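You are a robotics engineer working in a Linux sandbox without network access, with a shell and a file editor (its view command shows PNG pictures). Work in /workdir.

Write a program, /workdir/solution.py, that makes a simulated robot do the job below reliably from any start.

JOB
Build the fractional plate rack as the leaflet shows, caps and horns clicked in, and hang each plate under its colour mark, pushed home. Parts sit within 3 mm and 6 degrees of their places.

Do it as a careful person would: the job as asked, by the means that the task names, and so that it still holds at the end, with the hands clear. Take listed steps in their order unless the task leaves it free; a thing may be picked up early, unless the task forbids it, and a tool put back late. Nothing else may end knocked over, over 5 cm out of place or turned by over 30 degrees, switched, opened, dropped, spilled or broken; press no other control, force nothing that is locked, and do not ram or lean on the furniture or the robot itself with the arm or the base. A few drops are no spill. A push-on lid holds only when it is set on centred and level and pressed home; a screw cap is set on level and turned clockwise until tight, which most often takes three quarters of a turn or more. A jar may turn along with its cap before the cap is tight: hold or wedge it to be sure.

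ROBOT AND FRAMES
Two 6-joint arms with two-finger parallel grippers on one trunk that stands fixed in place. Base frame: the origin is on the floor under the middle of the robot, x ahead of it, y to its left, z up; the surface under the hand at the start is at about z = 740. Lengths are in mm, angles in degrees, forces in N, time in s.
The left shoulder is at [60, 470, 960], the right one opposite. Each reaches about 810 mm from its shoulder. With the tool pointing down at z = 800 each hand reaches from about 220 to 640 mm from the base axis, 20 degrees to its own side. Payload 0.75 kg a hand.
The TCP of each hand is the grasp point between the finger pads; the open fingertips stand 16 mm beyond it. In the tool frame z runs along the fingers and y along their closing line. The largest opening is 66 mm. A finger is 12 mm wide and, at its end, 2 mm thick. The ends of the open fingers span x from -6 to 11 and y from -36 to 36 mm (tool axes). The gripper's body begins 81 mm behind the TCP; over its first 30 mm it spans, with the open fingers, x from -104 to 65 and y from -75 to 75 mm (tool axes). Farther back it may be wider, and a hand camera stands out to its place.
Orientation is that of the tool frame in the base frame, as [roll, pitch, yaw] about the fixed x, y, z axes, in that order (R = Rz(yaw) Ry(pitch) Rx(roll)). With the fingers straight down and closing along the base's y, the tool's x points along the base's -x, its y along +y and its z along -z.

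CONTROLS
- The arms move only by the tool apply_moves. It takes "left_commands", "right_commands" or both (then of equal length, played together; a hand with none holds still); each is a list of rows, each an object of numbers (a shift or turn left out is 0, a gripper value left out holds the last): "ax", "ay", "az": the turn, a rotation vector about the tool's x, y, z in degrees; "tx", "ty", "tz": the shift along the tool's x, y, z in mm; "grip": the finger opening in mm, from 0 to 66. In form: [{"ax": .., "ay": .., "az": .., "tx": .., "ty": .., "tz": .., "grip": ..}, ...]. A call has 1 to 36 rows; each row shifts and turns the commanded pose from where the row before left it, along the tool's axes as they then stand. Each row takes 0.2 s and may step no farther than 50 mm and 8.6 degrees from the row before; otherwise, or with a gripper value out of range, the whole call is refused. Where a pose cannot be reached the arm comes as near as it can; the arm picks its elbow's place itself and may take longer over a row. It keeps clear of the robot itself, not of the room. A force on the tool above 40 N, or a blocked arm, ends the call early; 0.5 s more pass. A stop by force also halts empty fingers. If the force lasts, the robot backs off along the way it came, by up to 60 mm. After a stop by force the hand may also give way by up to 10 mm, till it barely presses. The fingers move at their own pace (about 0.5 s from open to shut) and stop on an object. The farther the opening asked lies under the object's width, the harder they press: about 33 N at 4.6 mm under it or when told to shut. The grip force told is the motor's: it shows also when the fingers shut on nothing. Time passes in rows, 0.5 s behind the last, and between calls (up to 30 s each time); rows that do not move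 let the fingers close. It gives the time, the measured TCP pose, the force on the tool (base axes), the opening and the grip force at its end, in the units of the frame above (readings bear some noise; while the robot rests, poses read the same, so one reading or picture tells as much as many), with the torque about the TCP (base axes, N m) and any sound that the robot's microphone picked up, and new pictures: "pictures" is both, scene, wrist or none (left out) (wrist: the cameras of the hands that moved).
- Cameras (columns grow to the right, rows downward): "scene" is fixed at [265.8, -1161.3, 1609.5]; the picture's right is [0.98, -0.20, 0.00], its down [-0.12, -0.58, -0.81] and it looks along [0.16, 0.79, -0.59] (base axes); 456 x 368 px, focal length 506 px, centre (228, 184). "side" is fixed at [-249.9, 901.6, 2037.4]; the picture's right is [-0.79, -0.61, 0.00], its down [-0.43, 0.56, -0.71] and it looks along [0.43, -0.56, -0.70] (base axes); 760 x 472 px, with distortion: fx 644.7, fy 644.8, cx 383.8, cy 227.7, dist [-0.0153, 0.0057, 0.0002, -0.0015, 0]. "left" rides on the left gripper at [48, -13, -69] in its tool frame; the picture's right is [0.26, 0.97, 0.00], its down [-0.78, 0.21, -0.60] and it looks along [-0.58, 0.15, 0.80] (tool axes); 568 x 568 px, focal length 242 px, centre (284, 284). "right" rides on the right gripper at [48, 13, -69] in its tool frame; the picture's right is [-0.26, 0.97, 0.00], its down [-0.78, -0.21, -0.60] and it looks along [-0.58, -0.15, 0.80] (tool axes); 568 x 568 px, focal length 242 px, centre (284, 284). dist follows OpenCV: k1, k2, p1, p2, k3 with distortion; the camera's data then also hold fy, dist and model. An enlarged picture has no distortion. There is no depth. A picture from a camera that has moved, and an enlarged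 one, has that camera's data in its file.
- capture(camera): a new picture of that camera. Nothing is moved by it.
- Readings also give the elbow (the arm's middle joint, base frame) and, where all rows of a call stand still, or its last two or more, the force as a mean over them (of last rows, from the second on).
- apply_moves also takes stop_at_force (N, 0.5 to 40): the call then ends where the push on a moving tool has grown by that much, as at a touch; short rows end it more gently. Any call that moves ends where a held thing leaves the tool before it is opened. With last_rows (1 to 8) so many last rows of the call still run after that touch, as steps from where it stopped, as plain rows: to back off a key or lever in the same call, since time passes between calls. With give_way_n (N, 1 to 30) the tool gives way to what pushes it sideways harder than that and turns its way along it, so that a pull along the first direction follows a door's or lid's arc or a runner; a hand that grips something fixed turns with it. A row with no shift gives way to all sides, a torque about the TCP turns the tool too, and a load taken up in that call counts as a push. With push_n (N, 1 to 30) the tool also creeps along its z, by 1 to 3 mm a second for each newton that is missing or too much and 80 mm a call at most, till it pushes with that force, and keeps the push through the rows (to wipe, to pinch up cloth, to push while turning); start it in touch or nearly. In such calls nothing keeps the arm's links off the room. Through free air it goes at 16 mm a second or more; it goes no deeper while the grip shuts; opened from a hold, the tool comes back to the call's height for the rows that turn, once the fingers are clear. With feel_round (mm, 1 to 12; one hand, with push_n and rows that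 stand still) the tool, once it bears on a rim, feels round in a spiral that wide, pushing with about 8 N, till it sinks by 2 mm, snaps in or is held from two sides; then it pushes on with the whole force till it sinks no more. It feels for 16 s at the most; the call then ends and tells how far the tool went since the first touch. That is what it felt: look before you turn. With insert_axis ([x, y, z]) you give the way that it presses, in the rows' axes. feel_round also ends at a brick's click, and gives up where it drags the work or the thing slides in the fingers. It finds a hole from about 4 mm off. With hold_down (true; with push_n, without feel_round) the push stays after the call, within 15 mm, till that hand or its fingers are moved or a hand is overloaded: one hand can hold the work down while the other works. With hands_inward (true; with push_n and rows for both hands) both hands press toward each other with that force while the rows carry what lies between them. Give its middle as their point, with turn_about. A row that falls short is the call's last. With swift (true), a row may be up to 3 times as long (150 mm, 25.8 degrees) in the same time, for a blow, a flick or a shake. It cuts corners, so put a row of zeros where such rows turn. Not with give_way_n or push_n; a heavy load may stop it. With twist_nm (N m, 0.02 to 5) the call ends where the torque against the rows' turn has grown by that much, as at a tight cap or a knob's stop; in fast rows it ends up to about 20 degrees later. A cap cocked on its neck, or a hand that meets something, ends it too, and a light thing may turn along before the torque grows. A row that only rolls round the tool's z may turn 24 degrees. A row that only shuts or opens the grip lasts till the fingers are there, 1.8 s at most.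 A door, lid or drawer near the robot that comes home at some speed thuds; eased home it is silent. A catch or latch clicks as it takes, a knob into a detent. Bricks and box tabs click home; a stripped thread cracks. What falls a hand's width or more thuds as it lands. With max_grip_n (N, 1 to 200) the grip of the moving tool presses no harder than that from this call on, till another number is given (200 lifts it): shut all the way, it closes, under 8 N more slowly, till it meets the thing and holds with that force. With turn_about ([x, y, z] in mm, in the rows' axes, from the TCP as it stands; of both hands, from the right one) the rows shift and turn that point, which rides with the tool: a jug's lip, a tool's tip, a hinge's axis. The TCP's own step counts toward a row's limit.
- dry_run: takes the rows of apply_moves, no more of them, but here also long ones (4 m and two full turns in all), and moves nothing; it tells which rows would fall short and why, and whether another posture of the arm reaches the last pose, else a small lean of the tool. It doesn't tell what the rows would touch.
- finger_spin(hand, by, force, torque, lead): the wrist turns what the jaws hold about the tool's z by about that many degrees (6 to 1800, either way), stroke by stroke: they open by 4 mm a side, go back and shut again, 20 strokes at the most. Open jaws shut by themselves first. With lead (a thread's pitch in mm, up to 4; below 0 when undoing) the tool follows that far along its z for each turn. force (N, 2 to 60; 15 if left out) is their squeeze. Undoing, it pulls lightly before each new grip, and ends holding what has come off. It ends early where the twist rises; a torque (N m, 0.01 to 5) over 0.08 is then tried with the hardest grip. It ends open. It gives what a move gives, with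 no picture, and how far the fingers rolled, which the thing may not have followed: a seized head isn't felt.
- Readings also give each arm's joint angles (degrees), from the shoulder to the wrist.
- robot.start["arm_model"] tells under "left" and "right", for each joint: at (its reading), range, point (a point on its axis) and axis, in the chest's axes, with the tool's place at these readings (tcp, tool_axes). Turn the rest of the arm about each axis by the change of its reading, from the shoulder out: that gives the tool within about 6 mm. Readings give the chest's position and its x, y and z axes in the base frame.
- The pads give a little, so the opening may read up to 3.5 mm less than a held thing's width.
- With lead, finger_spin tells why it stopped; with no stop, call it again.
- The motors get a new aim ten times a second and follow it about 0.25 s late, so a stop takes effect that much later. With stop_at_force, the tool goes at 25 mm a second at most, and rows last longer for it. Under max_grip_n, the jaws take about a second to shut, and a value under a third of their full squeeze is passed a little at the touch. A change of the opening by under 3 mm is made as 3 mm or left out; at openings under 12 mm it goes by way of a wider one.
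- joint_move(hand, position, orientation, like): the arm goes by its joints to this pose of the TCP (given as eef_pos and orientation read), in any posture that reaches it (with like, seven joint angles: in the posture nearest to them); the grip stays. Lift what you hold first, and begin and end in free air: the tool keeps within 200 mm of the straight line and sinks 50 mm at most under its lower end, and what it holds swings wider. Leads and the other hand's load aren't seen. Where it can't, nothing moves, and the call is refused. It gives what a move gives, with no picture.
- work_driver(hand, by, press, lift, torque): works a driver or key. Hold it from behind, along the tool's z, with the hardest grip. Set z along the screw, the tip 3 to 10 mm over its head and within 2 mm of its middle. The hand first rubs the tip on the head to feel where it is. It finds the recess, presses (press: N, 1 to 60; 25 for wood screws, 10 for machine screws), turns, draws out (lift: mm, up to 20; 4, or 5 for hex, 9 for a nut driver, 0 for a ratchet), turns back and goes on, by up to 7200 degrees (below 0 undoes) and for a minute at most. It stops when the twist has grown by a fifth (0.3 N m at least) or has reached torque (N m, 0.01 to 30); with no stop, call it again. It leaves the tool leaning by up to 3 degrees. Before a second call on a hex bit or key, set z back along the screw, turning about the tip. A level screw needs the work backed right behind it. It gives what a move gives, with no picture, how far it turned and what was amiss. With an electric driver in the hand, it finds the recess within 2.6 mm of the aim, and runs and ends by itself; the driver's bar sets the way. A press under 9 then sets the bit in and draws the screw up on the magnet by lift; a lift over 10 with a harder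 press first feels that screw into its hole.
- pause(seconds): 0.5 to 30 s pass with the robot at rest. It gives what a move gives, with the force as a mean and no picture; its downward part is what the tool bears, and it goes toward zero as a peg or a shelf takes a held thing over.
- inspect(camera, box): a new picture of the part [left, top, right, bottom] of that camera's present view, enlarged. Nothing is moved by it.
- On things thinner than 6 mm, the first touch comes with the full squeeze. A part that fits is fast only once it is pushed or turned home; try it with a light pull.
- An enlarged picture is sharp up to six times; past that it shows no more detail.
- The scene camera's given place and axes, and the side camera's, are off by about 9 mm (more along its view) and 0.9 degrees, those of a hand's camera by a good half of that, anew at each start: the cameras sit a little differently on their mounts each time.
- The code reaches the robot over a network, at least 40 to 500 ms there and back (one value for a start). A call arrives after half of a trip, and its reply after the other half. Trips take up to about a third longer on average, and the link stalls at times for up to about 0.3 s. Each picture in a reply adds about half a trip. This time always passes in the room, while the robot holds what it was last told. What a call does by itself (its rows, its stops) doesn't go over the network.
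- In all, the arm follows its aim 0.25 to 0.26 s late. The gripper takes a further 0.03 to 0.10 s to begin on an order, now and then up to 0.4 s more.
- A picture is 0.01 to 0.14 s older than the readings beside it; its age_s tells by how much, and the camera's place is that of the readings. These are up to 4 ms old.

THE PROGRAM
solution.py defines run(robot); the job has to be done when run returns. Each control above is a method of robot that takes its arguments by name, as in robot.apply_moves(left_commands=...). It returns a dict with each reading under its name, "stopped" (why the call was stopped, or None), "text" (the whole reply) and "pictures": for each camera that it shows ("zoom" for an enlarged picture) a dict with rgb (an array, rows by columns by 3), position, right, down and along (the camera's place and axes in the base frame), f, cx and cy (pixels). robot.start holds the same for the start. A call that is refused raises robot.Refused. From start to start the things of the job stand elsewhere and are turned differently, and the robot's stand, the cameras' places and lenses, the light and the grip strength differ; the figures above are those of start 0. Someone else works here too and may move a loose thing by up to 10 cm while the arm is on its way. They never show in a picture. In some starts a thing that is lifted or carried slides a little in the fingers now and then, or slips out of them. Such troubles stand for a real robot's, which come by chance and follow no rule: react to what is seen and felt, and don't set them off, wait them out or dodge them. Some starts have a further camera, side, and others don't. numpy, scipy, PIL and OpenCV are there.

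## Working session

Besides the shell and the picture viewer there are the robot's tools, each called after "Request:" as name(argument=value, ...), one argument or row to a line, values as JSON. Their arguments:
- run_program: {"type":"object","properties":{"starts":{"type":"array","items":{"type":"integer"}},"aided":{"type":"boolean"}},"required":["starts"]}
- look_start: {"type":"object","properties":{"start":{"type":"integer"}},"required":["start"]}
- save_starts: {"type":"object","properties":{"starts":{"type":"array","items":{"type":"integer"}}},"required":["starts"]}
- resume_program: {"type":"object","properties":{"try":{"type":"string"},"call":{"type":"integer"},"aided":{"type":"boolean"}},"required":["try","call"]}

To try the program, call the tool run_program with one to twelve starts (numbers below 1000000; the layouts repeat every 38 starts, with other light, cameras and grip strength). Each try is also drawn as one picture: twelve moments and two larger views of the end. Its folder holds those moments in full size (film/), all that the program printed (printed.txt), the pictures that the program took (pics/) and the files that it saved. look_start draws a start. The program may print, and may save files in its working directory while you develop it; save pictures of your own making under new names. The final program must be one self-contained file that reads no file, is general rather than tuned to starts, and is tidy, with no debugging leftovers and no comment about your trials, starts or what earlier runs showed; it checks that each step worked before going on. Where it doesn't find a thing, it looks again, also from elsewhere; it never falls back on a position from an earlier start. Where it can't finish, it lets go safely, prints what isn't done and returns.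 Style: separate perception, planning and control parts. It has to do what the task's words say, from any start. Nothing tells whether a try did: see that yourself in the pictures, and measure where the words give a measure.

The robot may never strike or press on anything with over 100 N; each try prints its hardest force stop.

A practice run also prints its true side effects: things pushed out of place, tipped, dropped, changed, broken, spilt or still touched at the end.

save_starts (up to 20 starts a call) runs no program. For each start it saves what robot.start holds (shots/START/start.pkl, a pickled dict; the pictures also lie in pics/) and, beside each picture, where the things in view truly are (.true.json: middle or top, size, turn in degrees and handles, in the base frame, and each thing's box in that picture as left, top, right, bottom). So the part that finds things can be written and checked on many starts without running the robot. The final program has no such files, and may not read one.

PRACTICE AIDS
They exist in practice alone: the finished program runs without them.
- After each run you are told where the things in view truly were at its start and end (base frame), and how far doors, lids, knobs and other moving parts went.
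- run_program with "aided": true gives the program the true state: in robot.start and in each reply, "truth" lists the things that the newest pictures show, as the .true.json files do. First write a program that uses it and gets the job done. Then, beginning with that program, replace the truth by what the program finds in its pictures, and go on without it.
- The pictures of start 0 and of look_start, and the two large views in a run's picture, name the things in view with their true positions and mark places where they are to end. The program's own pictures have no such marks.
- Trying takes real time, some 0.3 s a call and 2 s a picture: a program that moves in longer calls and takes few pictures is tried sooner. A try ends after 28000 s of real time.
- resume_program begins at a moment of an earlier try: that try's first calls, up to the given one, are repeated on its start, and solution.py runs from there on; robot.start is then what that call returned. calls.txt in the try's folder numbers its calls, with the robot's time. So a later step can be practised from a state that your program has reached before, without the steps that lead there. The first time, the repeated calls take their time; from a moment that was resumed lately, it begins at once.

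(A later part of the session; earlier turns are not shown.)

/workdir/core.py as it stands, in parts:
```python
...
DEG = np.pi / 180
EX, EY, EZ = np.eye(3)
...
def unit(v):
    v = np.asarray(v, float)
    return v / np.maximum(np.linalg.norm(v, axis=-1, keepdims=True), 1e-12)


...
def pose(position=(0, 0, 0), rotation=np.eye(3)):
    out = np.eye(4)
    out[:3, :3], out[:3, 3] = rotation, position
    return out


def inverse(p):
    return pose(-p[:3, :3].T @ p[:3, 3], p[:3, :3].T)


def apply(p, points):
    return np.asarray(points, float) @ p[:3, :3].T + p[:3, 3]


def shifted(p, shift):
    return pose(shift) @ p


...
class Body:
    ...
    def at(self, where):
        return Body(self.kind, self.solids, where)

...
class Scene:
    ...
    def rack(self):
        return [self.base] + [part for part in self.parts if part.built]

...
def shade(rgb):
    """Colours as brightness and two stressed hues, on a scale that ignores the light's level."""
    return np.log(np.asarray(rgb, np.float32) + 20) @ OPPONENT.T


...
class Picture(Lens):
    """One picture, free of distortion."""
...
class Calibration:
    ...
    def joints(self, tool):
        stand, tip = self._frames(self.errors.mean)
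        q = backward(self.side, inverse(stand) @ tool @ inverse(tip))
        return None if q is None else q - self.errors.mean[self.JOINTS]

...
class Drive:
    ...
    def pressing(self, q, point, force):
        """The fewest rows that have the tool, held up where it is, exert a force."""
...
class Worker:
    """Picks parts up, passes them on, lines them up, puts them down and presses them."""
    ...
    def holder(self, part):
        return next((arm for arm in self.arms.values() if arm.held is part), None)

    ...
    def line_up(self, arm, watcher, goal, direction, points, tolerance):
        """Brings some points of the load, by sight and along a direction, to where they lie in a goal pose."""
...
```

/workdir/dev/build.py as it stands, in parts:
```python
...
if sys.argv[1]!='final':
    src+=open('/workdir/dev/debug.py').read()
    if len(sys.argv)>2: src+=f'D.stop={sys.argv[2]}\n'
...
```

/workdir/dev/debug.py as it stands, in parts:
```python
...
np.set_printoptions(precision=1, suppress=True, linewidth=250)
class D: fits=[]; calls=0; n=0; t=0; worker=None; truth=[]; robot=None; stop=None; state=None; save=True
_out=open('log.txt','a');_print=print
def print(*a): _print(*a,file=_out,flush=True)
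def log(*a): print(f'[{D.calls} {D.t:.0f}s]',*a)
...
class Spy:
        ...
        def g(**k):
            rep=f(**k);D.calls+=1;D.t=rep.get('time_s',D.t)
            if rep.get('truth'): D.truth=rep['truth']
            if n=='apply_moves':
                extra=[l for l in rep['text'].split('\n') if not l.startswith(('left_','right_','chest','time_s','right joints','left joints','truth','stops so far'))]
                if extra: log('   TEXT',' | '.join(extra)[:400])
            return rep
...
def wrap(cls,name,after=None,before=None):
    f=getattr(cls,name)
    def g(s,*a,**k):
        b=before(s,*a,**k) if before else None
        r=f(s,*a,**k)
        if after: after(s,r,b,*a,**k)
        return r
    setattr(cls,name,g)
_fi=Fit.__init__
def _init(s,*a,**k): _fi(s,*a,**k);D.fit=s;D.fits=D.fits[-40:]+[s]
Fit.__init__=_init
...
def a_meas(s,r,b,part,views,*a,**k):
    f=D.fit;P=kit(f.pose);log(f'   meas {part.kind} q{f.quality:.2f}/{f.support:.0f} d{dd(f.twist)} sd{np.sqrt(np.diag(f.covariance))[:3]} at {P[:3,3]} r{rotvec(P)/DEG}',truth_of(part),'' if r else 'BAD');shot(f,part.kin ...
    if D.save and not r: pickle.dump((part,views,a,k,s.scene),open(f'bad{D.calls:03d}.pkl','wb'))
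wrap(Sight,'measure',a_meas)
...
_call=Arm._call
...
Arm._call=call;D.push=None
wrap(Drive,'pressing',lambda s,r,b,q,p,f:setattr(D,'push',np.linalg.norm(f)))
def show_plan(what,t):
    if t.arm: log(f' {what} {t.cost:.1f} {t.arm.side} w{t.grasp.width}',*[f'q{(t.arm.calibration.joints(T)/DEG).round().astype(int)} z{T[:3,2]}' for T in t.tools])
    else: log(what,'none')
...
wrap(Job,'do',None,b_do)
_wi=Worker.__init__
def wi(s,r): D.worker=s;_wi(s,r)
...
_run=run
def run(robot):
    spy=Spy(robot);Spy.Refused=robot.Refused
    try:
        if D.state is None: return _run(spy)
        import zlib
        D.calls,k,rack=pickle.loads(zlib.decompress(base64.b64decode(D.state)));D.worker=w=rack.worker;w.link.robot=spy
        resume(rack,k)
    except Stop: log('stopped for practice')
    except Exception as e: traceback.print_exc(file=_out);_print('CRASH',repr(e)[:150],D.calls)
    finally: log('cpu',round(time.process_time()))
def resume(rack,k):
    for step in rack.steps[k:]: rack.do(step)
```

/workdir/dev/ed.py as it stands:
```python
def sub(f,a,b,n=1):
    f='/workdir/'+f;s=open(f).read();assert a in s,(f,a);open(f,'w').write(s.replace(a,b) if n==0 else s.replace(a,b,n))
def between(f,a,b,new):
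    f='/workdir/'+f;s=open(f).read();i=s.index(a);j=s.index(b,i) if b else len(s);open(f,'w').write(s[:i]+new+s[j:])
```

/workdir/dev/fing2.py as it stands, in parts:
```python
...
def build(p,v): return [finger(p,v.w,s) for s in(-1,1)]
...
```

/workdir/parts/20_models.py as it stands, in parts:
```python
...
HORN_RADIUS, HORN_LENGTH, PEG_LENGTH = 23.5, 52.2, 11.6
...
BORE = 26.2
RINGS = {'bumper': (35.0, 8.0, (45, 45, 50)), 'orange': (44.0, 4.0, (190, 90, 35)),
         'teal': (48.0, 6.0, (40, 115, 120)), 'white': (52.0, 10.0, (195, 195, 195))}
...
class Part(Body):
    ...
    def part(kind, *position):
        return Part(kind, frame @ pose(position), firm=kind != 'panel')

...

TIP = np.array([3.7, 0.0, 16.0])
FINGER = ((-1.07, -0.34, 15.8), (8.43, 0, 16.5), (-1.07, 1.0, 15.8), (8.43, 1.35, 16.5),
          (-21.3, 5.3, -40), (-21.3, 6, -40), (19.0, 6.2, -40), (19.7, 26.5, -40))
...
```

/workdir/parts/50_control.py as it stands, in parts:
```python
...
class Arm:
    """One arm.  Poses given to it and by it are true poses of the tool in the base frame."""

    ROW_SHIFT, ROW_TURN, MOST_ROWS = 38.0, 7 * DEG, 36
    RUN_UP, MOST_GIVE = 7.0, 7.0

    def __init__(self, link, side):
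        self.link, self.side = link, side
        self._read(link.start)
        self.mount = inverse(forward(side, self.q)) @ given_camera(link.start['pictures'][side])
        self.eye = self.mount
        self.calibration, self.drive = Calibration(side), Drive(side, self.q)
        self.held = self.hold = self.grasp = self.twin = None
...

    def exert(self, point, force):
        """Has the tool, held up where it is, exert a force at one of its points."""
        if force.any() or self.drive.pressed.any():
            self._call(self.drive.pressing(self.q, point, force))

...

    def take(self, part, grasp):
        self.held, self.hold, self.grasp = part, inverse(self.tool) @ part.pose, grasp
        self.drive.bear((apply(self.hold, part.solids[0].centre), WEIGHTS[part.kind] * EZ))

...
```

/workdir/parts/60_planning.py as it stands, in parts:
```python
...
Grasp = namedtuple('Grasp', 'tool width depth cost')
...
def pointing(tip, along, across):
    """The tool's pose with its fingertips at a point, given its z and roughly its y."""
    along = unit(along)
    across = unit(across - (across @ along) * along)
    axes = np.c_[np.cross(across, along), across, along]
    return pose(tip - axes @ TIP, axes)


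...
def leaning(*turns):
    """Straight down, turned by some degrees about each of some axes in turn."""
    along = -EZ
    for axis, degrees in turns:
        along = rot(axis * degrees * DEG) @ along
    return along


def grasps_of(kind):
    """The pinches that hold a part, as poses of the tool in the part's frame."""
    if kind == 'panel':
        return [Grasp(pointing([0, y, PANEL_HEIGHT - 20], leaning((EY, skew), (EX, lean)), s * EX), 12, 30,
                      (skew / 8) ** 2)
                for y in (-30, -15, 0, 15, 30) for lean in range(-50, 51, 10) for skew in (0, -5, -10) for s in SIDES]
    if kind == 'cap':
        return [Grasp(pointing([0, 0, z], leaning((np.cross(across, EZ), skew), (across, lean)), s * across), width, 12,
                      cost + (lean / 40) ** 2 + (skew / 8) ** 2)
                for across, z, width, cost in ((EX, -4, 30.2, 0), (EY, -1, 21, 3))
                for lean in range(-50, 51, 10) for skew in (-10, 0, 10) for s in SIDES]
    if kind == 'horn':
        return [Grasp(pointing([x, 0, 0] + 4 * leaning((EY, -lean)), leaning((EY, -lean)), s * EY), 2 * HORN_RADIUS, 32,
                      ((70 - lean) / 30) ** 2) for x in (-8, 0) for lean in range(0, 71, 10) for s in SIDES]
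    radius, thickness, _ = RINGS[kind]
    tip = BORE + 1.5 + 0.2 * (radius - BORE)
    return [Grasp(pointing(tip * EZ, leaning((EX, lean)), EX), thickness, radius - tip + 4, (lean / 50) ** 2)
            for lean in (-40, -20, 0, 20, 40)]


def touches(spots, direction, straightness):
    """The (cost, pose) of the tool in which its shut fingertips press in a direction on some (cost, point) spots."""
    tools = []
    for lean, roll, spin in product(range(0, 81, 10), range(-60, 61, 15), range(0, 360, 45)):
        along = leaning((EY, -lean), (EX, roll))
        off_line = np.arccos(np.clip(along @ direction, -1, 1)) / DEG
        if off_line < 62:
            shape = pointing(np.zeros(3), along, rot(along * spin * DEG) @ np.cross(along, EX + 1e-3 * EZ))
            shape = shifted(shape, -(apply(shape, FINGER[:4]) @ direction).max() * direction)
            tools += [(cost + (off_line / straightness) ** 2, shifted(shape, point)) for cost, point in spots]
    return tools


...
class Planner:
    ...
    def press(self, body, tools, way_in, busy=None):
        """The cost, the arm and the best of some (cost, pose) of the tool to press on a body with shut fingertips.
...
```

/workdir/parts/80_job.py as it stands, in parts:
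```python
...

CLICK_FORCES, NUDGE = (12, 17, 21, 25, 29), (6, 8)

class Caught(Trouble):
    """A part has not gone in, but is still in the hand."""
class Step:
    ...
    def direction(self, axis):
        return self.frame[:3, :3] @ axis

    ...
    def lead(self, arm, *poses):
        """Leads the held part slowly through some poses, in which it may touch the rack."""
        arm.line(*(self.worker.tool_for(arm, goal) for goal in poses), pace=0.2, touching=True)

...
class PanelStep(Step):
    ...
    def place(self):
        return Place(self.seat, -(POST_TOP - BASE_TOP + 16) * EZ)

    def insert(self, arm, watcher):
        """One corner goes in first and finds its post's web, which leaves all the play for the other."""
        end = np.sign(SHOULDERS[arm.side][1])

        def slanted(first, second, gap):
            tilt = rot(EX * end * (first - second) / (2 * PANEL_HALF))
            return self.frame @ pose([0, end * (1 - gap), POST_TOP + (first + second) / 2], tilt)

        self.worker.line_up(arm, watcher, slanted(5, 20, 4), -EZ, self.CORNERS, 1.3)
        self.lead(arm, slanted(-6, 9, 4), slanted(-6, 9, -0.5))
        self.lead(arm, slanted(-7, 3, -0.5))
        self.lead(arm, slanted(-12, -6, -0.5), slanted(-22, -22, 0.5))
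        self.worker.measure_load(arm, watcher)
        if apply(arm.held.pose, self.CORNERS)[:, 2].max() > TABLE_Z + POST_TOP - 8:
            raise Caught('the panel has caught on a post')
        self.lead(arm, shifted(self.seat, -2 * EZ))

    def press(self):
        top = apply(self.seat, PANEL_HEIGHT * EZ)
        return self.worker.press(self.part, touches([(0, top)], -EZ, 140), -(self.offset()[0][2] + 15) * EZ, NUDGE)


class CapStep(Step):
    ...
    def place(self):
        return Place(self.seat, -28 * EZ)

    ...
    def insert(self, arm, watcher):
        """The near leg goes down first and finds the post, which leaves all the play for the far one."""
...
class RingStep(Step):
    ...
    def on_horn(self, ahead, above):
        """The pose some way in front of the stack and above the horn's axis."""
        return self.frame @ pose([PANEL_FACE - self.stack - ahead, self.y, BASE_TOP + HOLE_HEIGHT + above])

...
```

View /workdir/runs/020_start0/film.png

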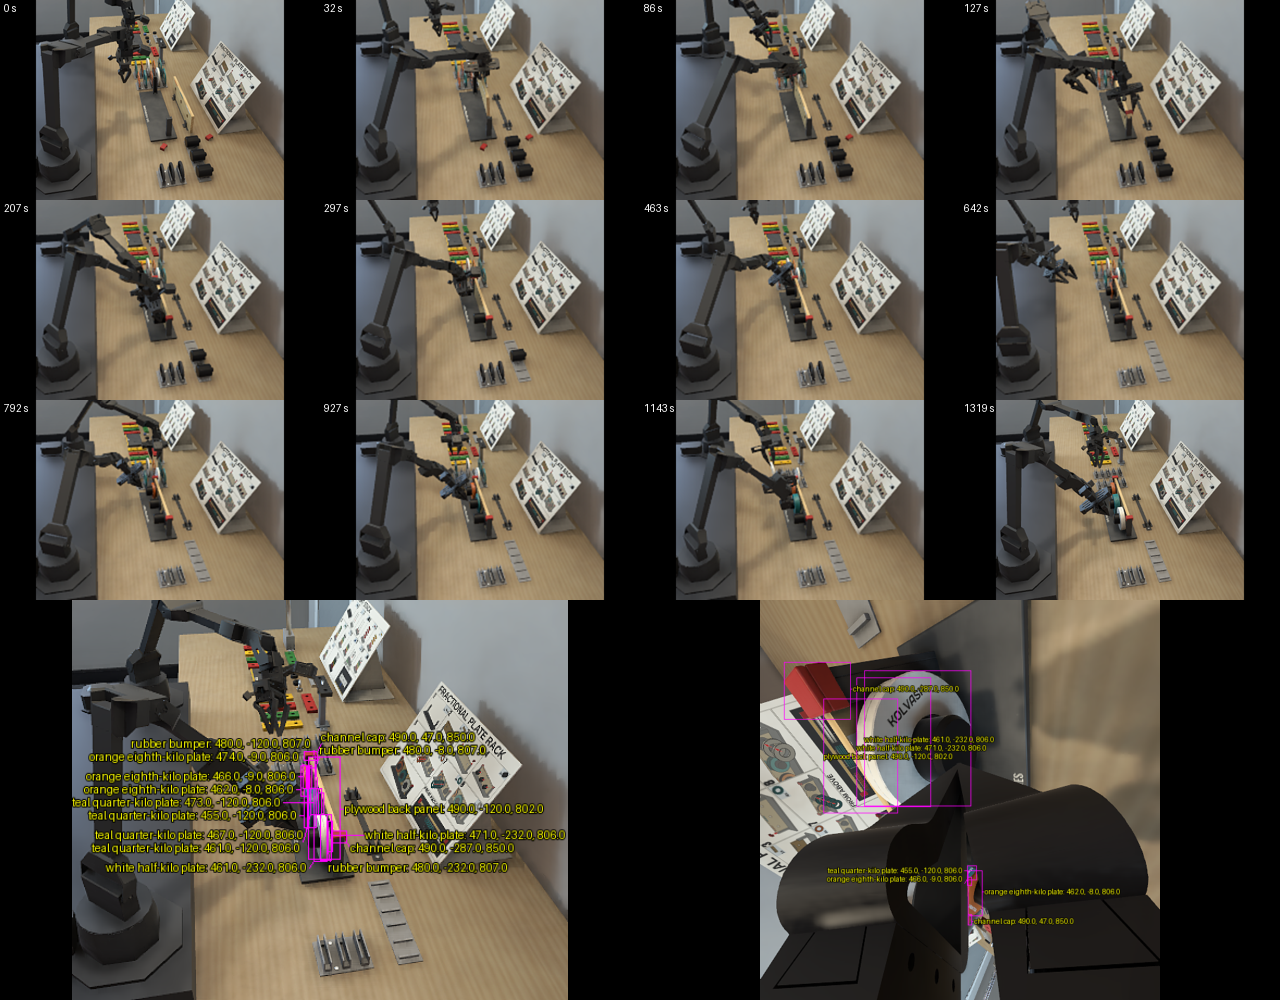

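```bash
cd /workdir; dev/lg 20 205 240 2 | tail -32; echo; dev/lg 20 290 322 3; echo; dev/lg 20 226 245 10 | cut -c1-200
```

```text
 ~~~~~~~~~~~^^^^^^^^^^^^^^
 File "solution.py", line 2015, in insert
 raise Caught('the horn has not clicked in')
core.Caught: the horn has not clicked in

During handling of the above exception, another exception occurred:

Traceback (most recent call last):
 File "solution.py", line 2211, in run
 if D.state is None: return _run(spy)
 ~~~~^^^^^
 File "solution.py", line 2104, in run
 job.do(step)
 ~~~~~~^^^^^^
 File "solution.py", line 2150, in g
 r=f(s,*a,**k)
 File "solution.py", line 2093, in do
 if step.attempt():
 ~~~~~~~~~~~~^^
 File "solution.py", line 1848, in attempt
 self.back_out(arm)
 ~~~~~~~~~~~~~^^^^^
 File "solution.py", line 1865, in back_out
 arm.line(shifted(arm.tool, out * (np.linalg.norm(place.way_in) - (self.part.position - place.pose[:3, 3]) @ out)))
 ~~~~~~~~^^^^^^^^^^^^^^^^^^^^^^^^^^^^^^^^^^^^^^^^^^^^^^^^^^^^^^^^^^^^^^^^^^^^^^^^^^^^^^^^^^^^^^^^^^^^^^^^^^^^^^^^^^
 File "solution.py", line 1164, in line
 legs = [self._straight(start, goal) for start, goal in zip([self.tool, *goals], goals)]
 ~~~~~~~~~~~~~~^^^^^^^^^^^^^
 File "solution.py", line 1136, in _straight
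 raise Trouble(f'the {self.side} arm cannot follow the line')
core.Trouble: the right arm cannot follow the line
233 cpu 35

291 meas bumper q0.61/447 d[0.1 -0.1 -0.8 -0.2 -0.1 0.6] at [-72.3 -117.3 67.6] r[0.1 30.5 -176.5] err [0.7 -1.3 0.6] yaw 90.0 tilt 91 
292 r move 6 err [0.5 0.8 -1.1 -0.3 0.2 0.3] F[-8.5 -5.4 0.6] g7.3
293 r touch 38 err [-2.2 1. -1.4 -0. 0.4 0.3] F[-8.8 -4.8 0.8] g7.3
294 r touch 2 err [-0.5 1.2 0.2 0.1 0.2 -0.3] F[-9. -5.5 1.8] g7.3
295 r grip 16.0 -> 16.4 0.1N
296 r move 49 err [-0.7 -1.6 -0.9 -0.2 0.1 -0.4] F[-0.2 1.1 -4.2] g16.4
296 touch plan right [-14.3 -113.6 95.5] [0.6 -0. -0.8] [-0. -1. 0.] q [43 26 104 -45 35 -9]
297 l move 538 err [1. 0.6 1.1 -0.5 -0.1 -0.1] F[6.2 -1.7 2.] g65.5
298 r move 67 err [0.9 -1.9 -1.1 -0.1 0.7 -0.3] F[6.1 5.3 -3.] g0.0
300 r move 14 err [-1.5 0.6 -0.6 -0. 0. 0.2] F[-6. -4.9 1.9] g0.0
301 r touch 29 err [-1.8 -0.4 -0.9 -0.4 -0.1 0.2] F[-6.9 -5. 1.4] g0.0
302 r push 6 moved [0.8 0. 0.2 0.1 -0.1 0.] F[-1.6 4.5 -5.9] g0.0
303 r push 8 moved [0.3 0. 0.1 0.3 -0.1 -0.3] F[-2.1 6.3 0.3] g0.0
304 r push 0 moved [-0.3 -0.3 0.1 -0.1 0. -0.] F[3. 3.9 -0.9] g0.0
305 r move 43 err [0.2 -1.2 -0.8 -0.1 -0.1 -0.] F[5.7 5.3 -3.9] g0.0
306 l move 437 err [0.8 2.3 -5.3 1. 0.3 0.] F[-6.1 7.5 -0.6] g65.5
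308 guesses 55@-9.3,68 55@-9.4,68 55@-9.5,68 40@-10.8,68 -44@-19.5,67 -75@-22.8,68 -111@-32.3,66
308 meas bumper q0.68/316 d[3.8 1.4 1.5 -0. -1.2 1.6] at [-9.5 -112.2 67.8] r[1.3 30. -175.6] err [0.5 -1.2 0.8] yaw 90.0 tilt 89 
308 touch plan right [-14.3 -113.6 95.5] [0.6 -0. -0.8] [-0. -1. 0.] q [43 26 104 -45 35 -9]
309 r move 18 err [-1.1 -0.6 -0.8 -0.2 -0.1 0.1] F[-6.6 -4.9 2.3] g0.0
311 r move 16 err [0.3 -0.1 -0.4 -0.2 -0.2 -0.] F[-5.6 -5.1 2.] g0.0
312 r touch 9 err [-1.6 -0.5 -1.2 0.1 0.2 0.1] F[-6.1 -4.3 1.5] g0.0
313 r push 6 moved [1.3 -0. 0.5 0.2 -0. 0.] F[-1.9 3.1 -5.4] g0.0
314 r push 8 moved [0.3 0.1 0. 0.3 0. -0.1] F[-1.6 5.6 -0.3] g0.0
315 r push 0 moved [-0.3 -0.3 0.1 0.1 0. -0.2] F[1.8 2.4 0.5] g0.0
316 r move 26 err [0. -1.7 -0.5 -0.1 0.2 0.1] F[6.2 5.9 -4.4] g0.0
318 guesses 35@-7.8,66 53@-9.5,68 54@-9.6,68 44@-10.3,68 -45@-19.5,67 -82@-25.7,64 -102@-33.4,67
318 meas bumper q0.67/310 d[3.7 1.5 1.4 -0. -1.3 1.8] at [-9.6 -112.1 67.7] r[1.4 30. -175.4] err [0.4 -1.1 0.7] yaw 90.0 tilt 89 
318 touch plan right [-14.3 -113.6 95.5] [0.6 -0. -0.8] [-0. -1. 0.] q [43 26 104 -45 35 -9]
319 r move 1 err [0.1 -0.9 0.5 0.2 -0.1 -0.2] F[-3.1 -4.5 2.4] g0.0
321 r move 14 err [-1.3 -0.9 0.1 0.1 -0. -0.2] F[-6.5 -3.6 2.] g0.0
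322 r touch 11 err [-1.4 0.9 -1. 0. 0.1 0.] F[-6.8 -5.1 1.8] g0.0

226 l grip 0 -> 7.2 29.7N
227 r grip 16.0 -> 16.2 0.0N
228 r move 49 err [2.1 -1.2 -0.8 -0. 0.1 -0.3] F[1.7 2.1 -3.9] g16.2
228 carry 0.8 left w8.0 q[-38 38 74 -6 63 56] z[0. -0.1 -1.]
229 r move 396 err [-0.9 -1.2 0.4 1.1 0. 0.1] F[7.5 0.7 1.7] g16.2
230 l move 140 err [-1.3 -0.2 -1.8 0.2 0.4 -0.1] F[-3.6 5.2 1.3] g7.2
231 r move 505 err [0.6 -0.8 -4.5 -0.7 -0.3 0.1] F[-2.7 -10.1 0.9] g65.9
233 meas bumper q0.65/455 d[1.7 0.3 1.4 1.4 -1.2 0.3] at [-70.9 113.4 68.6] r[-0.5 136.1 116.9] err [2.1 1.4 -1.4] yaw -92.0 tilt 91 
234 l move 3 err [-0.1 0.5 -1. -0.2 0. -0.1] F[-8.6 6.3 0.5] g7.2
235 l touch 18 err [-24. -4.2 -1.2 1.5 3.6 -1.] F[-31.2 20.7 12.3] g7.8
236 l move 19 err [0.6 -0.8 -0.7 0. 0.1 0.] F[10.8 -8.6 -0.1] g7.4
238 rack q0.68/680 d[0.2 -0.2 -0. 0. -0. 0.6] at [0.8 -0.3 0.] [0. 0. 0.4] 
the bumper under the orange mark: the bumper has caught on the horn
238 carry 8.6 left w8.0 q[-38 38 75 -8 63 57] z[-0. -0.2 -1.]
239 l move 8 err [-1.3 -0.9 -0.4 0. 0.4 0.1] F[8.6 -7.7 -0.6] g7.4
241 meas bumper q0.65/471 d[-1.4 -0.1 1.7 0.8 0.6 0.9] at [-76.6 110.6 70.] r[0.5 -135.9 -115.3] err [0.4 -0.4 1.] yaw -101.0 tilt 92 
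242 l move 6 err [-0.9 1.1 0. -0. -0.2 -0.2] F[-7.6 5.8 1.2] g7.2
243 TEXT stopped in row 6 (left hand): the force on the tool passed its limit at 40 N (the readings are from after the stop); the commanded pose is now the measured one
Traceback (most recent call last):
 File "solution.py", line 2211, in run
 if D.state is None: return _run(spy)
 ~~~~^^^^^
 File "solution.py", line 2104, in run
 job.do(step)
 ~~~~~~^^^^^^
 File "solution.py", line 2150, in g
 r=f(s,*a,**k)
 File "solution.py", line 2093, in do
 if step.attempt():
 ~~~~~~~~~~~~^^
 File "solution.py", line 1846, in attempt
 self.insert(arm, watcher)
 ~~~~~~~~~~~^^^^^^^^^^^^^^
 File "solution.py", line 2050, in insert
 arm.line(self.worker.tool_for(arm, place.pose), pace=0.25, touching=True)
 ~~~~~~~~^^^^^^^^^^^^^^^^^^^^^^^^^^^^^^^^^^^^^^^^^^^^^^^^^^^^^^^^^^^^^^^^^
 File "solution.py", line 1165, in line
 self.follow(*legs, pace=pace, grip=grip, touching=touching)
 ~~~~~~~~~~~^^^^^^^^^^^^^^^^^^^^^^^^^^^^^^^^^^^^^^^^^^^^^^^^
 File "solution.py", line 2150, in g
 r=f(s,*a,**k)
 File "solution.py", line 1159, in follow
 raise Trouble(f'the {self.side} arm {self.reply["stopped"]}')
core.Trouble: the left arm stopped in row 6 (left hand): the force on the tool passed its limit at 40 N (the readings are from after the stop); the commanded pose is now the measured one
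243 cpu 38
```

```bash
cd /workdir && cat dev/mont.py | head -20; ls runs/020_start10/d23* runs/020_start10/d24*; dev/lg 20 205 233 2 | grep -v '^ \|^Trace\|^core\|^Dur\|^$' | cut -c1-200
```

```text
import sys,cv2,numpy as np
def mont(files,out,cols=2,rot=True,scale=1.0):
    ims=[]
    for f in files:
        im=cv2.imread(f) if isinstance(f,str) else f
        if rot and im.shape[0]==im.shape[1]: im=im[::-1,::-1]
        ims.append(im)
    H=max(i.shape[0] for i in ims);W=max(i.shape[1] for i in ims)
    rows=(len(ims)+cols-1)//cols
    o=np.zeros((rows*H,cols*W,3),np.uint8)
    for k,i in enumerate(ims): o[k//cols*H:k//cols*H+i.shape[0],k%cols*W:k%cols*W+i.shape[1]]=i
    if scale!=1: o=cv2.resize(o,None,fx=scale,fy=scale,interpolation=cv2.INTER_AREA if scale<1 else cv2.INTER_CUBIC)
    cv2.imwrite(out,o)
if __name__=='__main__':
    mont(sys.argv[3:],sys.argv[1],int(sys.argv[2]))
runs/020_start10/d233_bumper.jpg
runs/020_start10/d238_rack.jpg
runs/020_start10/d241_bumper.jpg
206 rack q0.75/790 d[-0.3 0.2 -0. -0. -0. 0.] at [0. 0. 0.] [0. 0. 0.] 
the horn under the orange mark: the horn has not clicked in
206 carry 2.3 right w47.0 q[57 57 52 -10 35 67] z[0.4 0.5 -0.8]
207 l move 361 err [-2.9 2.5 1.4 -0.9 -0.3 0.4] F[5.7 -2. 2.1] g0.0
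208 r move 131 err [-2.1 -7.1 0.8 -0.1 0.1 -0.1] F[9. 15.1 -6.7] g46.3
209 l move 362 err [4. 2.7 -0.4 0.5 -0.8 0.5] F[-0.6 5.7 1.4] g66.0
211 meas horn q0.68/362 d[0.3 -0.2 -0. -0. -4. -2.7] at [-62.2 104.8 70.6] r[39.8 -4.8 -1.4] 
212 r move 8 err [-1.8 -4.2 0.5 -0.1 -0.2 -0.2] F[-10.5 -14.9 2.] g46.3
214 meas horn q0.63/366 d[0. -0.1 0. -0. -0.1 -0.3] at [-56.4 108.1 68.5] r[39.7 -0.4 -0.3] 
215 r move 9 err [-0.1 -2.3 -1.2 0.2 -0. -0.3] F[-10.4 -14.8 1.9] g46.3
216 r move 0 err [0.1 -1.9 -1. -0.1 0.1 0.1] F[-9.9 -15.4 1.2] g46.3
217 r move 1 err [-0.6 -1.3 -0.8 0. -0.1 -0.1] F[-10.9 -15.4 1.8] g46.3
218 r move 1 err [0.4 -1. -0.9 0.2 -0. -0.2] F[-10.3 -15.1 1.6] g46.3
218 touch plan left [-0. 167. 118.6] [0. -0.5 -0.9] [-1. 0. -0.] q [-28 36 79 -29 58 -8]
219 l move 235 err [0.5 5. -2.8 0.2 0.7 0.7] F[-9.2 6. 0.7] g0.0
221 l move 13 err [1.8 1. -0.5 -0.1 0.1 0.3] F[2.8 -0.6 2.8] g0.0
222 l move 2 err [-0.1 0. 0. -0.1 -0.1 -0.2] F[1.4 -0.5 2.5] g0.0
223 l touch 14 err [0.8 -0.1 2.6 -0.1 -0.3 -0.1] F[3.4 0.4 6.2] g0.0
224 l push 18 moved [0. 0.1 0.1 -0.2 0.2 0.1] F[-4.1 2.4 21.6] g0.0
225 r touch 14 err [-1.7 -0.5 0. 0.1 0. -0.] F[-13.4 -15.9 0.2] g46.3
226 r push 12 moved [0.9 -0.8 0.2 -0.1 0.2 0.2] F[-14.7 1.4 -4.] g46.3
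227 r push 17 moved [-0.1 0. 0.1 0. -0. 0.2] F[-14.8 3.4 -4.9] g46.3
228 r push 21 moved [-0. -0.3 -0.3 -0.1 0. 0.1] F[-3.2 1.9 -0.6] g46.3
229 r push 25 moved [0. 0.1 -0.3 0.1 -0. 0.1] F[-1.3 11.2 -0.3] g46.3
230 r push 29 moved [-0.1 0.1 0. 0. -0. 0.2] F[-13.9 -0.2 -0.5] g46.3
231 r push 0 moved [-92.3 51.8 -2.8 -0.2 1.9 8.3] F[-1.3 -1.7 1.5] g46.3
232 l push 0 moved [6.9 -5.8 27.4 -2.5 -2.4 0.8] F[-0.3 -0.2 -3.8] g0.0
233 l move 38 err [8.5 -5.7 36.9 -3.2 -3.2 0.9] F[-0.9 0.6 -5.3] g0.0
233 cpu 35
```

```bash
cd /workdir && ./py -c "
import cv2,numpy as np
a=[cv2.imread(f'runs/020_start10/d{n}_bumper.jpg') for n in (233,241)]
cv2.imwrite('/tmp/m.png',np.vstack(a))"
```

```text
(no output)
```

View /tmp/m.png

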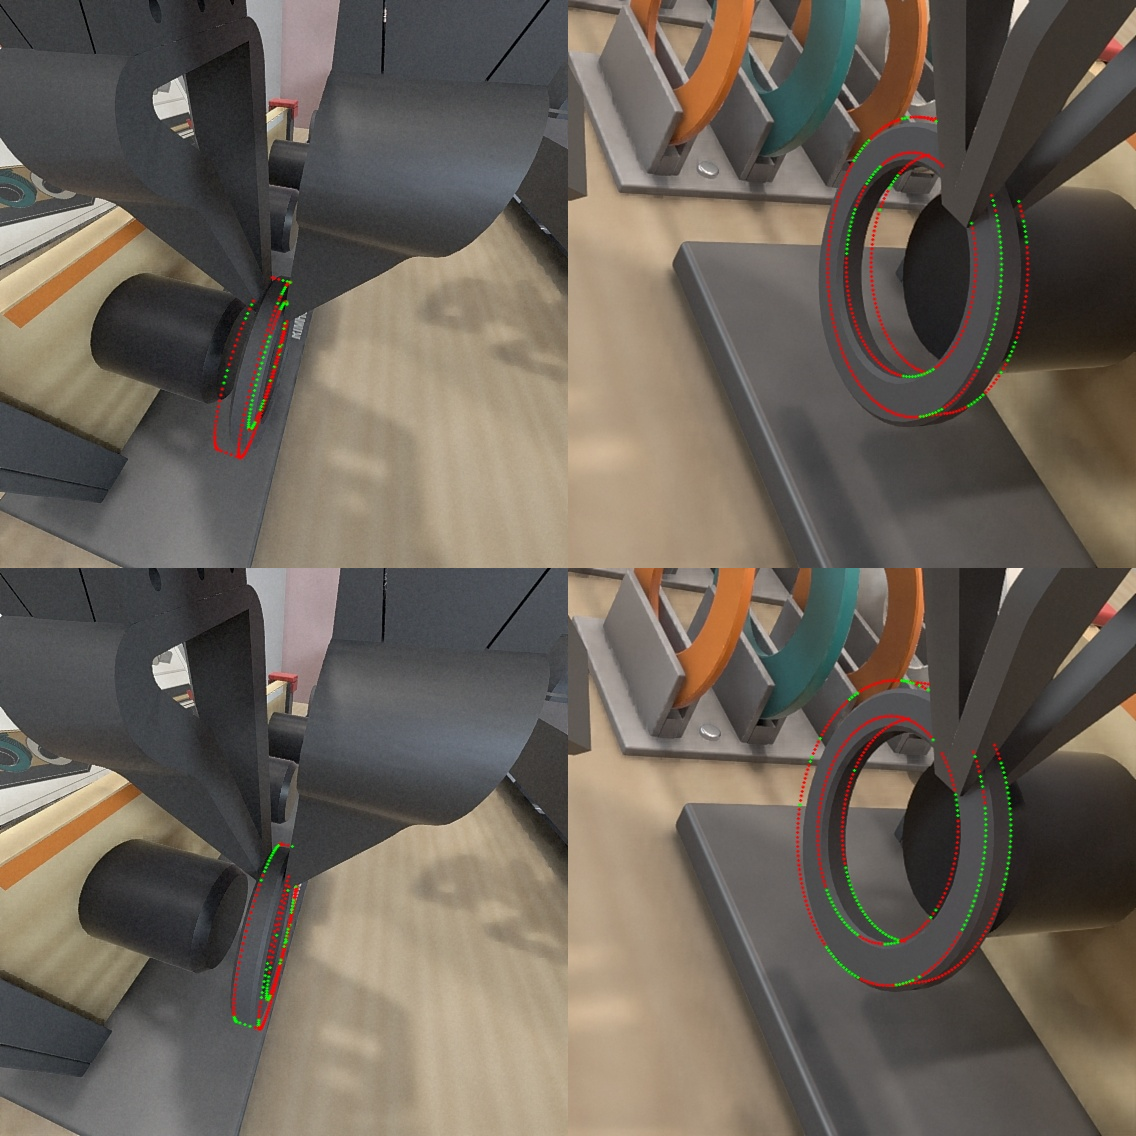

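```bash
cd /workdir && grep -n 'TEXT\|push' runs/020_start2/log.txt | sed -n '/\[19[0-9] \|\[20[0-4] \|\[22[6-9] \|\[23[0-3] /p' | cut -c1-330; for s in 0 2 3 10; do echo start $s; grep -A1 'heard: snap' runs/020_start$s/log.txt | grep -o 'push [0-9]*' | tr '\n' ' '; echo; done; ls runs/020_start10/pics | tail -8; df -h /workdir | tail -1
```

```text
255:[194 350s]   l push 18 moved [ 0.   0.1 -0.1 -0.1  0.1  0.1] F[-2.9  1.9 21. ] g0.0
257:[196 354s]   r push 12 moved [ 1.3 -0.4  1.  -0.   0.2 -0.2] F[-14.2  -0.9  -3.7] g46.3
258:[197 355s]   r push 17 moved [ 0.   0.1  0.1  0.  -0.   0.1] F[-22.   -5.7  -3.4] g46.3
259:[198 356s]   r push 21 moved [-0.1 -0.4 -0.5 -0.1  0.1 -0. ] F[-3.4  2.  -0.1] g46.3
260:[199 358s]   r push 25 moved [-0.  -0.2 -0.1 -0.1 -0.1  0.2] F[-12.   -5.   -0.5] g46.3
261:[200 359s]   r push 29 moved [ 0.  -0.   0.   0.  -0.   0.2] F[-13.5  -1.1  -1. ] g46.3
262:[201 361s]   r push 0 moved [-95.6  53.8  -3.   -0.    1.9   8.4] F[-3.7 -3.7  1.3] g46.3
263:[202 362s]   l push 0 moved [ 7.6 -6.1 28.  -2.4 -2.5  0.6] F[-0.7  0.5 -4.8] g0.0
293:[226 405s]   r push 12 moved [ 0.9 -0.8  0.2 -0.1  0.2  0.2] F[-14.7   1.4  -4. ] g46.3
294:[227 406s]   r push 17 moved [-0.1  0.   0.1  0.  -0.   0.2] F[-14.8   3.4  -4.9] g46.3
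295:[228 408s]   r push 21 moved [-0.  -0.3 -0.3 -0.1  0.   0.1] F[-3.2  1.9 -0.6] g46.3
296:[229 409s]   r push 25 moved [ 0.   0.1 -0.3  0.1 -0.   0.1] F[-1.3 11.2 -0.3] g46.3
297:[230 410s]   r push 29 moved [-0.1  0.1  0.   0.  -0.   0.2] F[-13.9  -0.2  -0.5] g46.3
298:[231 412s]   r push 0 moved [-92.3  51.8  -2.8  -0.2   1.9   8.3] F[-1.3 -1.7  1.5] g46.3
299:[232 413s]   l push 0 moved [ 6.9 -5.8 27.4 -2.5 -2.4  0.8] F[-0.3 -0.2 -3.8] g0.0
start 0
push 20 push 20 push 21 push 21 push 21 
start 2
push 20 push 20 push 25 
start 3
push 20 push 20 push 25 push 25 push 21 
start 10
push 20 push 20 push 21 push 25 push 29 
274_left.json
274_left.png
275_right.json
275_right.png
277_left.json
277_left.png
278_zoom.json
278_zoom.png
/dev/vda        252G  2.6G   79G   4% /
```

```bash
cd /workdir && ls runs/020_start2 | grep -v '^d[0-9]\|state' ; sed -n '197,202p' runs/020_start2/calls.txt | cut -c1-420; echo; dev/lg 20 1 640 10 | grep -n 'TEXT\|push' | sed -n '8,60p' | cut -c1-260
```

```text
calls.txt
film
film.png
log.txt
pics
printed.txt
solution.py
197 354.7 s apply_moves
198 356.4 s apply_moves
199 357.5 s apply_moves
200 358.8 s apply_moves
201 360.6 s apply_moves
202 361.7 s apply_moves

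131:127 r push 12 moved [0.5 -0. -0.2 0. 0.3 0.2] F[-11.8 2.3 -4.] g46.4
132:128 r push 17 moved [0.4 0.1 0.3 -0.1 0. 0.2] F[-16.4 2.6 -5.3] g46.4
133:129 TEXT heard: snap
134:129 r push 21 moved [1. 0.4 -0. 0.3 0.1 0.2] F[-18.4 4.4 -6.9] g46.4
135:130 r push 0 moved [-0.2 -0.4 -0. -0.1 0. -0.] F[2. 1.5 0.] g46.2
136:131 l push 0 moved [-0.1 -0.7 0.7 0. -0.1 -0.1] F[0.9 -1. -0.3] g0.0
167:162 l push 18 moved [0.2 0.2 -0.2 -0. -0.1 0.] F[3.1 -0.7 24.7] g0.0
169:164 r push 12 moved [0.4 0.3 -0.2 0.1 -0.1 0.1] F[-12.4 0.8 -1.3] g46.6
170:165 TEXT stopped in row 1 (right hand): the arm was blocked; the commanded pose is now the measured one
171:165 r push 17 moved [-0.7 0.2 -0.1 0.2 0. 0.1] F[-5.2 -5.9 0.7] g46.6
172:166 l push 18 moved [0.2 0.1 -0.4 0.1 0.1 -0.1] F[-7.1 4.7 22.6] g0.0
173:167 TEXT stopped in row 4 (right hand): the arm was blocked; the commanded pose is now the measured one
174:167 r push 21 moved [0.2 0.1 0.3 0.3 0.2 -0.2] F[1.8 0.2 0.3] g46.6
175:168 l push 18 moved [-0.2 0.3 -0.4 0.1 0.1 -0.] F[-4. 3.6 24.] g0.0
176:169 TEXT heard: snap | stopped in row 4 (right hand): the arm was blocked; the commanded pose is now the measured one
177:169 r push 25 moved [1.2 -1. 0.6 0.2 -0.1 0.] F[-8. -9.6 -0.7] g46.6
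204:195 l push 18 moved [0.2 0. -0.1 0.1 -0.2 -0.] F[0.4 0.3 21.3] g0.0
206:197 r push 12 moved [0.7 -0.3 1.4 -0.2 0.3 0.] F[-17.7 -7.8 -3.1] g46.7
207:198 r push 17 moved [0.1 -0. -0. -0. -0. -0.] F[-19.4 -3.1 -5.9] g46.7
208:199 TEXT stopped in row 1 (right hand): the arm was blocked; the commanded pose is now the measured one
209:199 r push 21 moved [-1.5 -1.4 -0.8 -0.3 0.3 0.1] F[-8.2 -9.9 -0.2] g46.7
210:200 l push 18 moved [0.1 0.3 -0.1 -0.1 -0.1 -0.1] F[1. 1. 25.1] g0.0
211:201 TEXT stopped in row 3 (right hand): the arm was blocked; the commanded pose is now the measured one
212:201 r push 25 moved [0. -0.1 -0.1 -0.2 -0.1 0.2] F[-7.8 -9.9 -0.1] g46.7
213:202 l push 18 moved [0.2 0.2 -0.1 -0. -0. -0.] F[-0.4 2. 25.3] g0.0
214:203 TEXT heard: snap | stopped in row 4 (right hand): the arm was blocked; the commanded pose is now the measured one
215:203 r push 29 moved [1.9 0.4 0.1 0.4 -0.3 -0.1] F[-8.4 -10.4 -0.9] g46.7
257:243 TEXT stopped in row 6 (left hand): the force on the tool passed its limit at 40 N (the readings are from after the stop); the commanded pose is now the measured one
```

```bash
cd /workdir && cat dev/g.py | head -30; cat > dev/dims.py <<'EOF'
from g import *
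import re,json,glob
def load(run,n):
    f=glob.glob(f'/workdir/runs/{run}/pics/{n:03d}_*.json')[0];j=json.load(open(f));return f,j
if __name__=='__main__':
    print(sorted(glob.glob('/workdir/runs/020_start10/pics/*.json'))[-4:]);f,j=load('020_start10',278);print(j)
EOF
./py dev/dims.py; grep -c 'bear' runs/020_start10/log.txt; ls runs/020_start10/pics/*.png | wc -l
```

```text
import sys,pickle;sys.path.insert(0,'/workdir');sys.path.insert(0,'/workdir/dev')
from core import *
from mont import mont
np.set_printoptions(precision=2,suppress=True,linewidth=200)
def tcp_of(s,h): return pose(s[h+'_eef_pos'],Rotation.from_euler('xyz',s[h+'_orientation'],degrees=True).as_matrix())
def nominal_eye(h):
    d=pickle.load(open('/workdir/shots/0/start.pkl','rb'));return inverse(tcp_of(d,h))@given_camera(d['pictures'][h])
def bright(rgb,gam=.7): return np.ascontiguousarray((255*(rgb[:,:,::-1]/255.)**gam).astype(np.uint8))
def wire(im,pic,cam,bodies,col=(0,255,0)):
    for b in bodies:
        for s in b.solids:
            if isinstance(s,Hull):
                for a,d in zip(s.start,s.span):
                    P=apply(b.pose,[a,a+d])
                    if (apply(inverse(cam),P)[:,2]<20).any(): continue
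                    p=(pic.project(cam,P)-.5)*16;cv2.line(im,tuple(p[0].astype(int).tolist()),tuple(p[1].astype(int).tolist()),col,1,cv2.LINE_AA,4)
            else:
                P=apply(b.pose,s.outline(apply(inverse(b.pose),cam[:3,3]),2)[0])
                for p in pic.project(cam,P[apply(inverse(cam),P)[:,2]>20]): cv2.circle(im,(int((p[0]-.5)*16),int((p[1]-.5)*16)),10,col,-1,cv2.LINE_AA,4)
    return im
def overlay(e,gam=.7):
    im=bright(e.picture.rgb,gam);a=e.agreement()
    for p,k in zip(e.pixels,a): cv2.circle(im,(int((p[0]-.5)*16),int((p[1]-.5)*16)),16,(0,255,0) if k>.4 else (0,0,255),-1,cv2.LINE_AA,4)
    return im
def loadpic(f):
    r=pickle.load(open(f,'rb'));d=list(r['pictures'].values())[0];return r,Picture(d),given_camera(d)
['/workdir/runs/020_start10/pics/274_left.json', '/workdir/runs/020_start10/pics/275_right.json', '/workdir/runs/020_start10/pics/277_left.json', '/workdir/runs/020_start10/pics/278_zoom.json']
{'position': [243.0, -21.5, 948.5], 'right': [-0.7198, 0.5691, -0.3975], 'down': [-0.1455, 0.4362, 0.888], 'along': [0.6787, 0.697, -0.2311], 'f': 1074.0, 'cx': 168.6, 'cy': 656.8, 'age_s': 0.031}
76
84
```

```bash
cd /workdir && cat > /tmp/e3.py <<'EOF'
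from ed import *
f='parts/50_control.py'
between(f,"    def exert(self, point, force):","    def take(self",'''    def exert(self, point, *forces):
        """Has the tool, held up where it is, exert some forces in turn at one of its points; the last one stays."""
        if np.any(forces) or self.drive.pressed.any():
            self._call([row for force in forces for row in self.drive.pressing(self.q, point, force)])

    def push(self, point, direction, forces, steady=None):
        """Presses on a point with one force after the other, till something snaps or gives way.

        Each is eased within its call, since the robot gives up a command that stays far from its joints.
        `steady` is called to take up the other hand's part in this again after a stop.
        """
        start, point = self.tool, apply(inverse(self.tool), point)
        for force in forces:
            if steady and self.reply['stopped']:
                steady()
            self.exert(point, *np.outer([force, force, force, min(force, self.LASTING)], direction))
            given = np.linalg.norm(apply(self.tool, point) - apply(start, point))
            if 'snap' in self.link.sounds or given > self.MOST_GIVE:
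                break
        self.exert(point, np.zeros(3))

''')
sub(f,"    RUN_UP, MOST_GIVE = 7.0, 7.0","    RUN_UP, MOST_GIVE, LASTING = 7.0, 7.0, 8.0")
f='parts/60_planning.py'
between(f,"    tip = BORE + 1.5 + 0.2 * (radius - BORE)","def touches(",'''    deepest = BORE + 1.5 + 0.2 * (radius - BORE)
    return [Grasp(pointing((deepest + TIP_HALF * abs(np.sin(lean * DEG))) * EZ, leaning((EX, lean)), EX), thickness,
                  radius - deepest + 4, (lean / (2.5 * (radius - BORE))) ** 2) for lean in (-40, -20, 0, 20, 40)]


''')
f='parts/20_models.py'
sub(f,"TIP = np.array([3.7, 0.0, 16.0])","TIP, TIP_HALF = np.array([3.7, 0.0, 16.0]), 4.75")
f='parts/80_job.py'
between(f,"    def insert(self, arm, watcher):\n        place = self.place","    def press(self):\n        way_in",'''    def insert(self, arm, watcher):
        """The ring first goes just past the horn's nose, so that it presses but lightly if it catches there."""
        self.worker.line_up(arm, watcher, self.clear_of_fingers(arm, -4), self.direction(EX), np.zeros((1, 3)), 1.2)
        hung = self.place.pose
        for goal in (self.clear_of_fingers(arm, 8), hung):
            self.lead(arm, goal)
            if (goal[:3, 3] - self.part.position) @ self.direction(EX) > 4:
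                raise Caught(f'the {self.kind} has caught on the horn')
        self.lead(arm, shifted(hung, -2 * EZ))

    def clear_of_fingers(self, arm, past):
        """The pose some way past the horn's nose that has the horn amid what the fingertips leave of the bore."""
        return self.on_horn(HORN_LENGTH - self.stack + self.thickness / 2 - past, 0)

''')
sub(f,"CLICK_FORCES, NUDGE = (12, 17, 21, 25, 29), (6, 8)","CLICK_FORCES, NUDGE = (17, 21, 25, 29), (6, 8)")
f='dev/debug.py'
sub(f,"_fi(s,*a,**k);D.fit=s","_fi(s,*a,**k);s.bodies=[b.at(b.pose) for b in s.bodies];D.fit=s")
sub(f,"    if D.save and not r: pickle","""    arm=D.worker.holder(part)
    if arm and part.kind in RINGS: log('   tip radii',np.linalg.norm(apply(inverse(part.pose)@arm.tool,np.array(FINGER[:2]))[:,1:],axis=1))
    if D.dump: pickle.dump((part,views,a,k,s.scene,D.truth),open(f'view{D.calls:03d}.pkl','wb'))
    if D.save and not r: pickle""")
sub(f,"class D: fits=[];","class D: dump=True; fits=[];")
sub(f,"_wi=Worker.__init__","""def _gs(s): return {k:v for k,v in s.__dict__.items() if k!='shades'}
Picture.__getstate__=_gs
_wi=Worker.__init__""")
between(f,"wrap(Drive,'pressing'","def show_plan","wrap(Arm,'exert',None,lambda s,p,*f:setattr(D,'push',np.linalg.norm(f,axis=1).max()))\n")
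f='dev/g.py'
open('/workdir/dev/g.py','a').write('''def _ss(s,d): s.__dict__.update(d);s.shades=cv2.GaussianBlur(shade(s.rgb),(0,0),0.8)
Picture.__setstate__=_ss
''')
EOF
./py /tmp/e3.py && ls runs/020_start2/*.pkl | tail -3 && ./py dev/build.py dev 8 runs/020_start2 4; cat dev/build.py
```

```text
runs/020_start2/state02.pkl
runs/020_start2/state03.pkl
runs/020_start2/state04.pkl
"""build.py final | dev [stop_step] [run_dir step]"""
import sys,glob,base64,zlib,pickle
src=''.join(open(f).read() for f in sorted(glob.glob('/workdir/parts/[0-9]*.py')))
open('/workdir/core.py','w').write(src)
if sys.argv[1]!='final':
    src+=open('/workdir/dev/debug.py').read()
    if len(sys.argv)>2: src+=f'D.stop={sys.argv[2]}\n'
    if len(sys.argv)>3:
        raw=open(f'/workdir/runs/{sys.argv[3]}/state{int(sys.argv[4]):02d}.pkl','rb').read()
        sys.path.insert(0,'/workdir');import core;core.Spy=type('Spy',(),{})
        print('resume at call',pickle.loads(raw)[0])
        src+=f'D.state={base64.b64encode(zlib.compress(raw))!r}\n'
open('/workdir/solution.py','w').write(src)Traceback (most recent call last):
  File "/workdir/dev/build.py", line 9, in <module>
    raw=open(f'/workdir/runs/{sys.argv[3]}/state{int(sys.argv[4]):02d}.pkl','rb').read()
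        ~~~~^^^^^^^^^^^^^^^^^^^^^^^^^^^^^^^^^^^^^^^^^^^^^^^^^^^^^^^^^^^^^^^^^^^^^
FileNotFoundError: [Errno 2] No such file or directory: '/workdir/runs/runs/020_start2/state04.pkl'
```

```bash
cd /workdir && cat > /tmp/e4.py <<'EOF'
from ed import *
f='parts/80_job.py'
sub(f,'''        return self.on_horn(HORN_LENGTH - self.stack + self.thickness / 2 - past, 0)
''','''        tips = apply(arm.tool, np.linspace(*FINGER[:2], 5)) - self.part.position
        axis = self.part.pose[:3, 0]
        inmost = min(tips - np.outer(tips @ axis, axis), key=np.linalg.norm)
        return shifted(self.on_horn(HORN_LENGTH - self.stack + self.thickness / 2 - past, 0),
                       unit(inmost) * max(BORE - np.linalg.norm(inmost), 0) / 2)
''')
f='dev/debug.py'
between(f,"        if D.state is None: return _run(spy)","        resume(rack,k)",'''        if robot.start['time_s']==0: return _run(spy)
        import zlib
        state=min(D.states,key=lambda e:abs(e[0]-robot.start['time_s']));D.stop=state[2]
        D.calls,k,rack=pickle.loads(zlib.decompress(base64.b64decode(state[1])));D.worker=w=rack.worker;w.link.robot=spy
''')
open('/workdir/dev/build.py','w').write('''"""build.py final | dev [stop_step] [run:start:step:stop ...]"""
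import sys,glob,base64,zlib,pickle
src=''.join(open(f).read() for f in sorted(glob.glob('/workdir/parts/[0-9]*.py')))
open('/workdir/core.py','w').write(src)
if sys.argv[1]!='final':
    src+=open('/workdir/dev/debug.py').read()
    if len(sys.argv)>2: src+=f'D.stop={sys.argv[2]}\\n'
    states=[]
    for spec in sys.argv[3:]:
        run,start,step,stop=map(int,spec.split(':'));d=f'/workdir/runs/{run:03d}_start{start}'
        raw=open(f'{d}/state{step:02d}.pkl','rb').read()
        sys.path.insert(0,'/workdir');import core;core.Spy=type('Spy',(),{})
        call=pickle.loads(raw)[0];t=[float(l.split()[1]) for l in open(d+'/calls.txt') if l.split()[0]==str(call)][0]
        print(d[9:],'resume at call',call,t);states.append((t,base64.b64encode(zlib.compress(raw)),stop))
    src+=f'D.states={states!r}\\n'
open('/workdir/solution.py','w').write(src)
''')
EOF
./py /tmp/e4.py && ./py dev/build.py dev 19 20:2:4:9 20:10:6:9; grep -n 'def at' -A4 parts/10_geometry.py
```

```text
runs/020_start2 resume at call 141 249.2
runs/020_start10 resume at call 211 337.5
257:    def at(self, where):
258-        return Body(self.kind, self.solids, where)
259-
260-    @property
261-    def position(self):
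```

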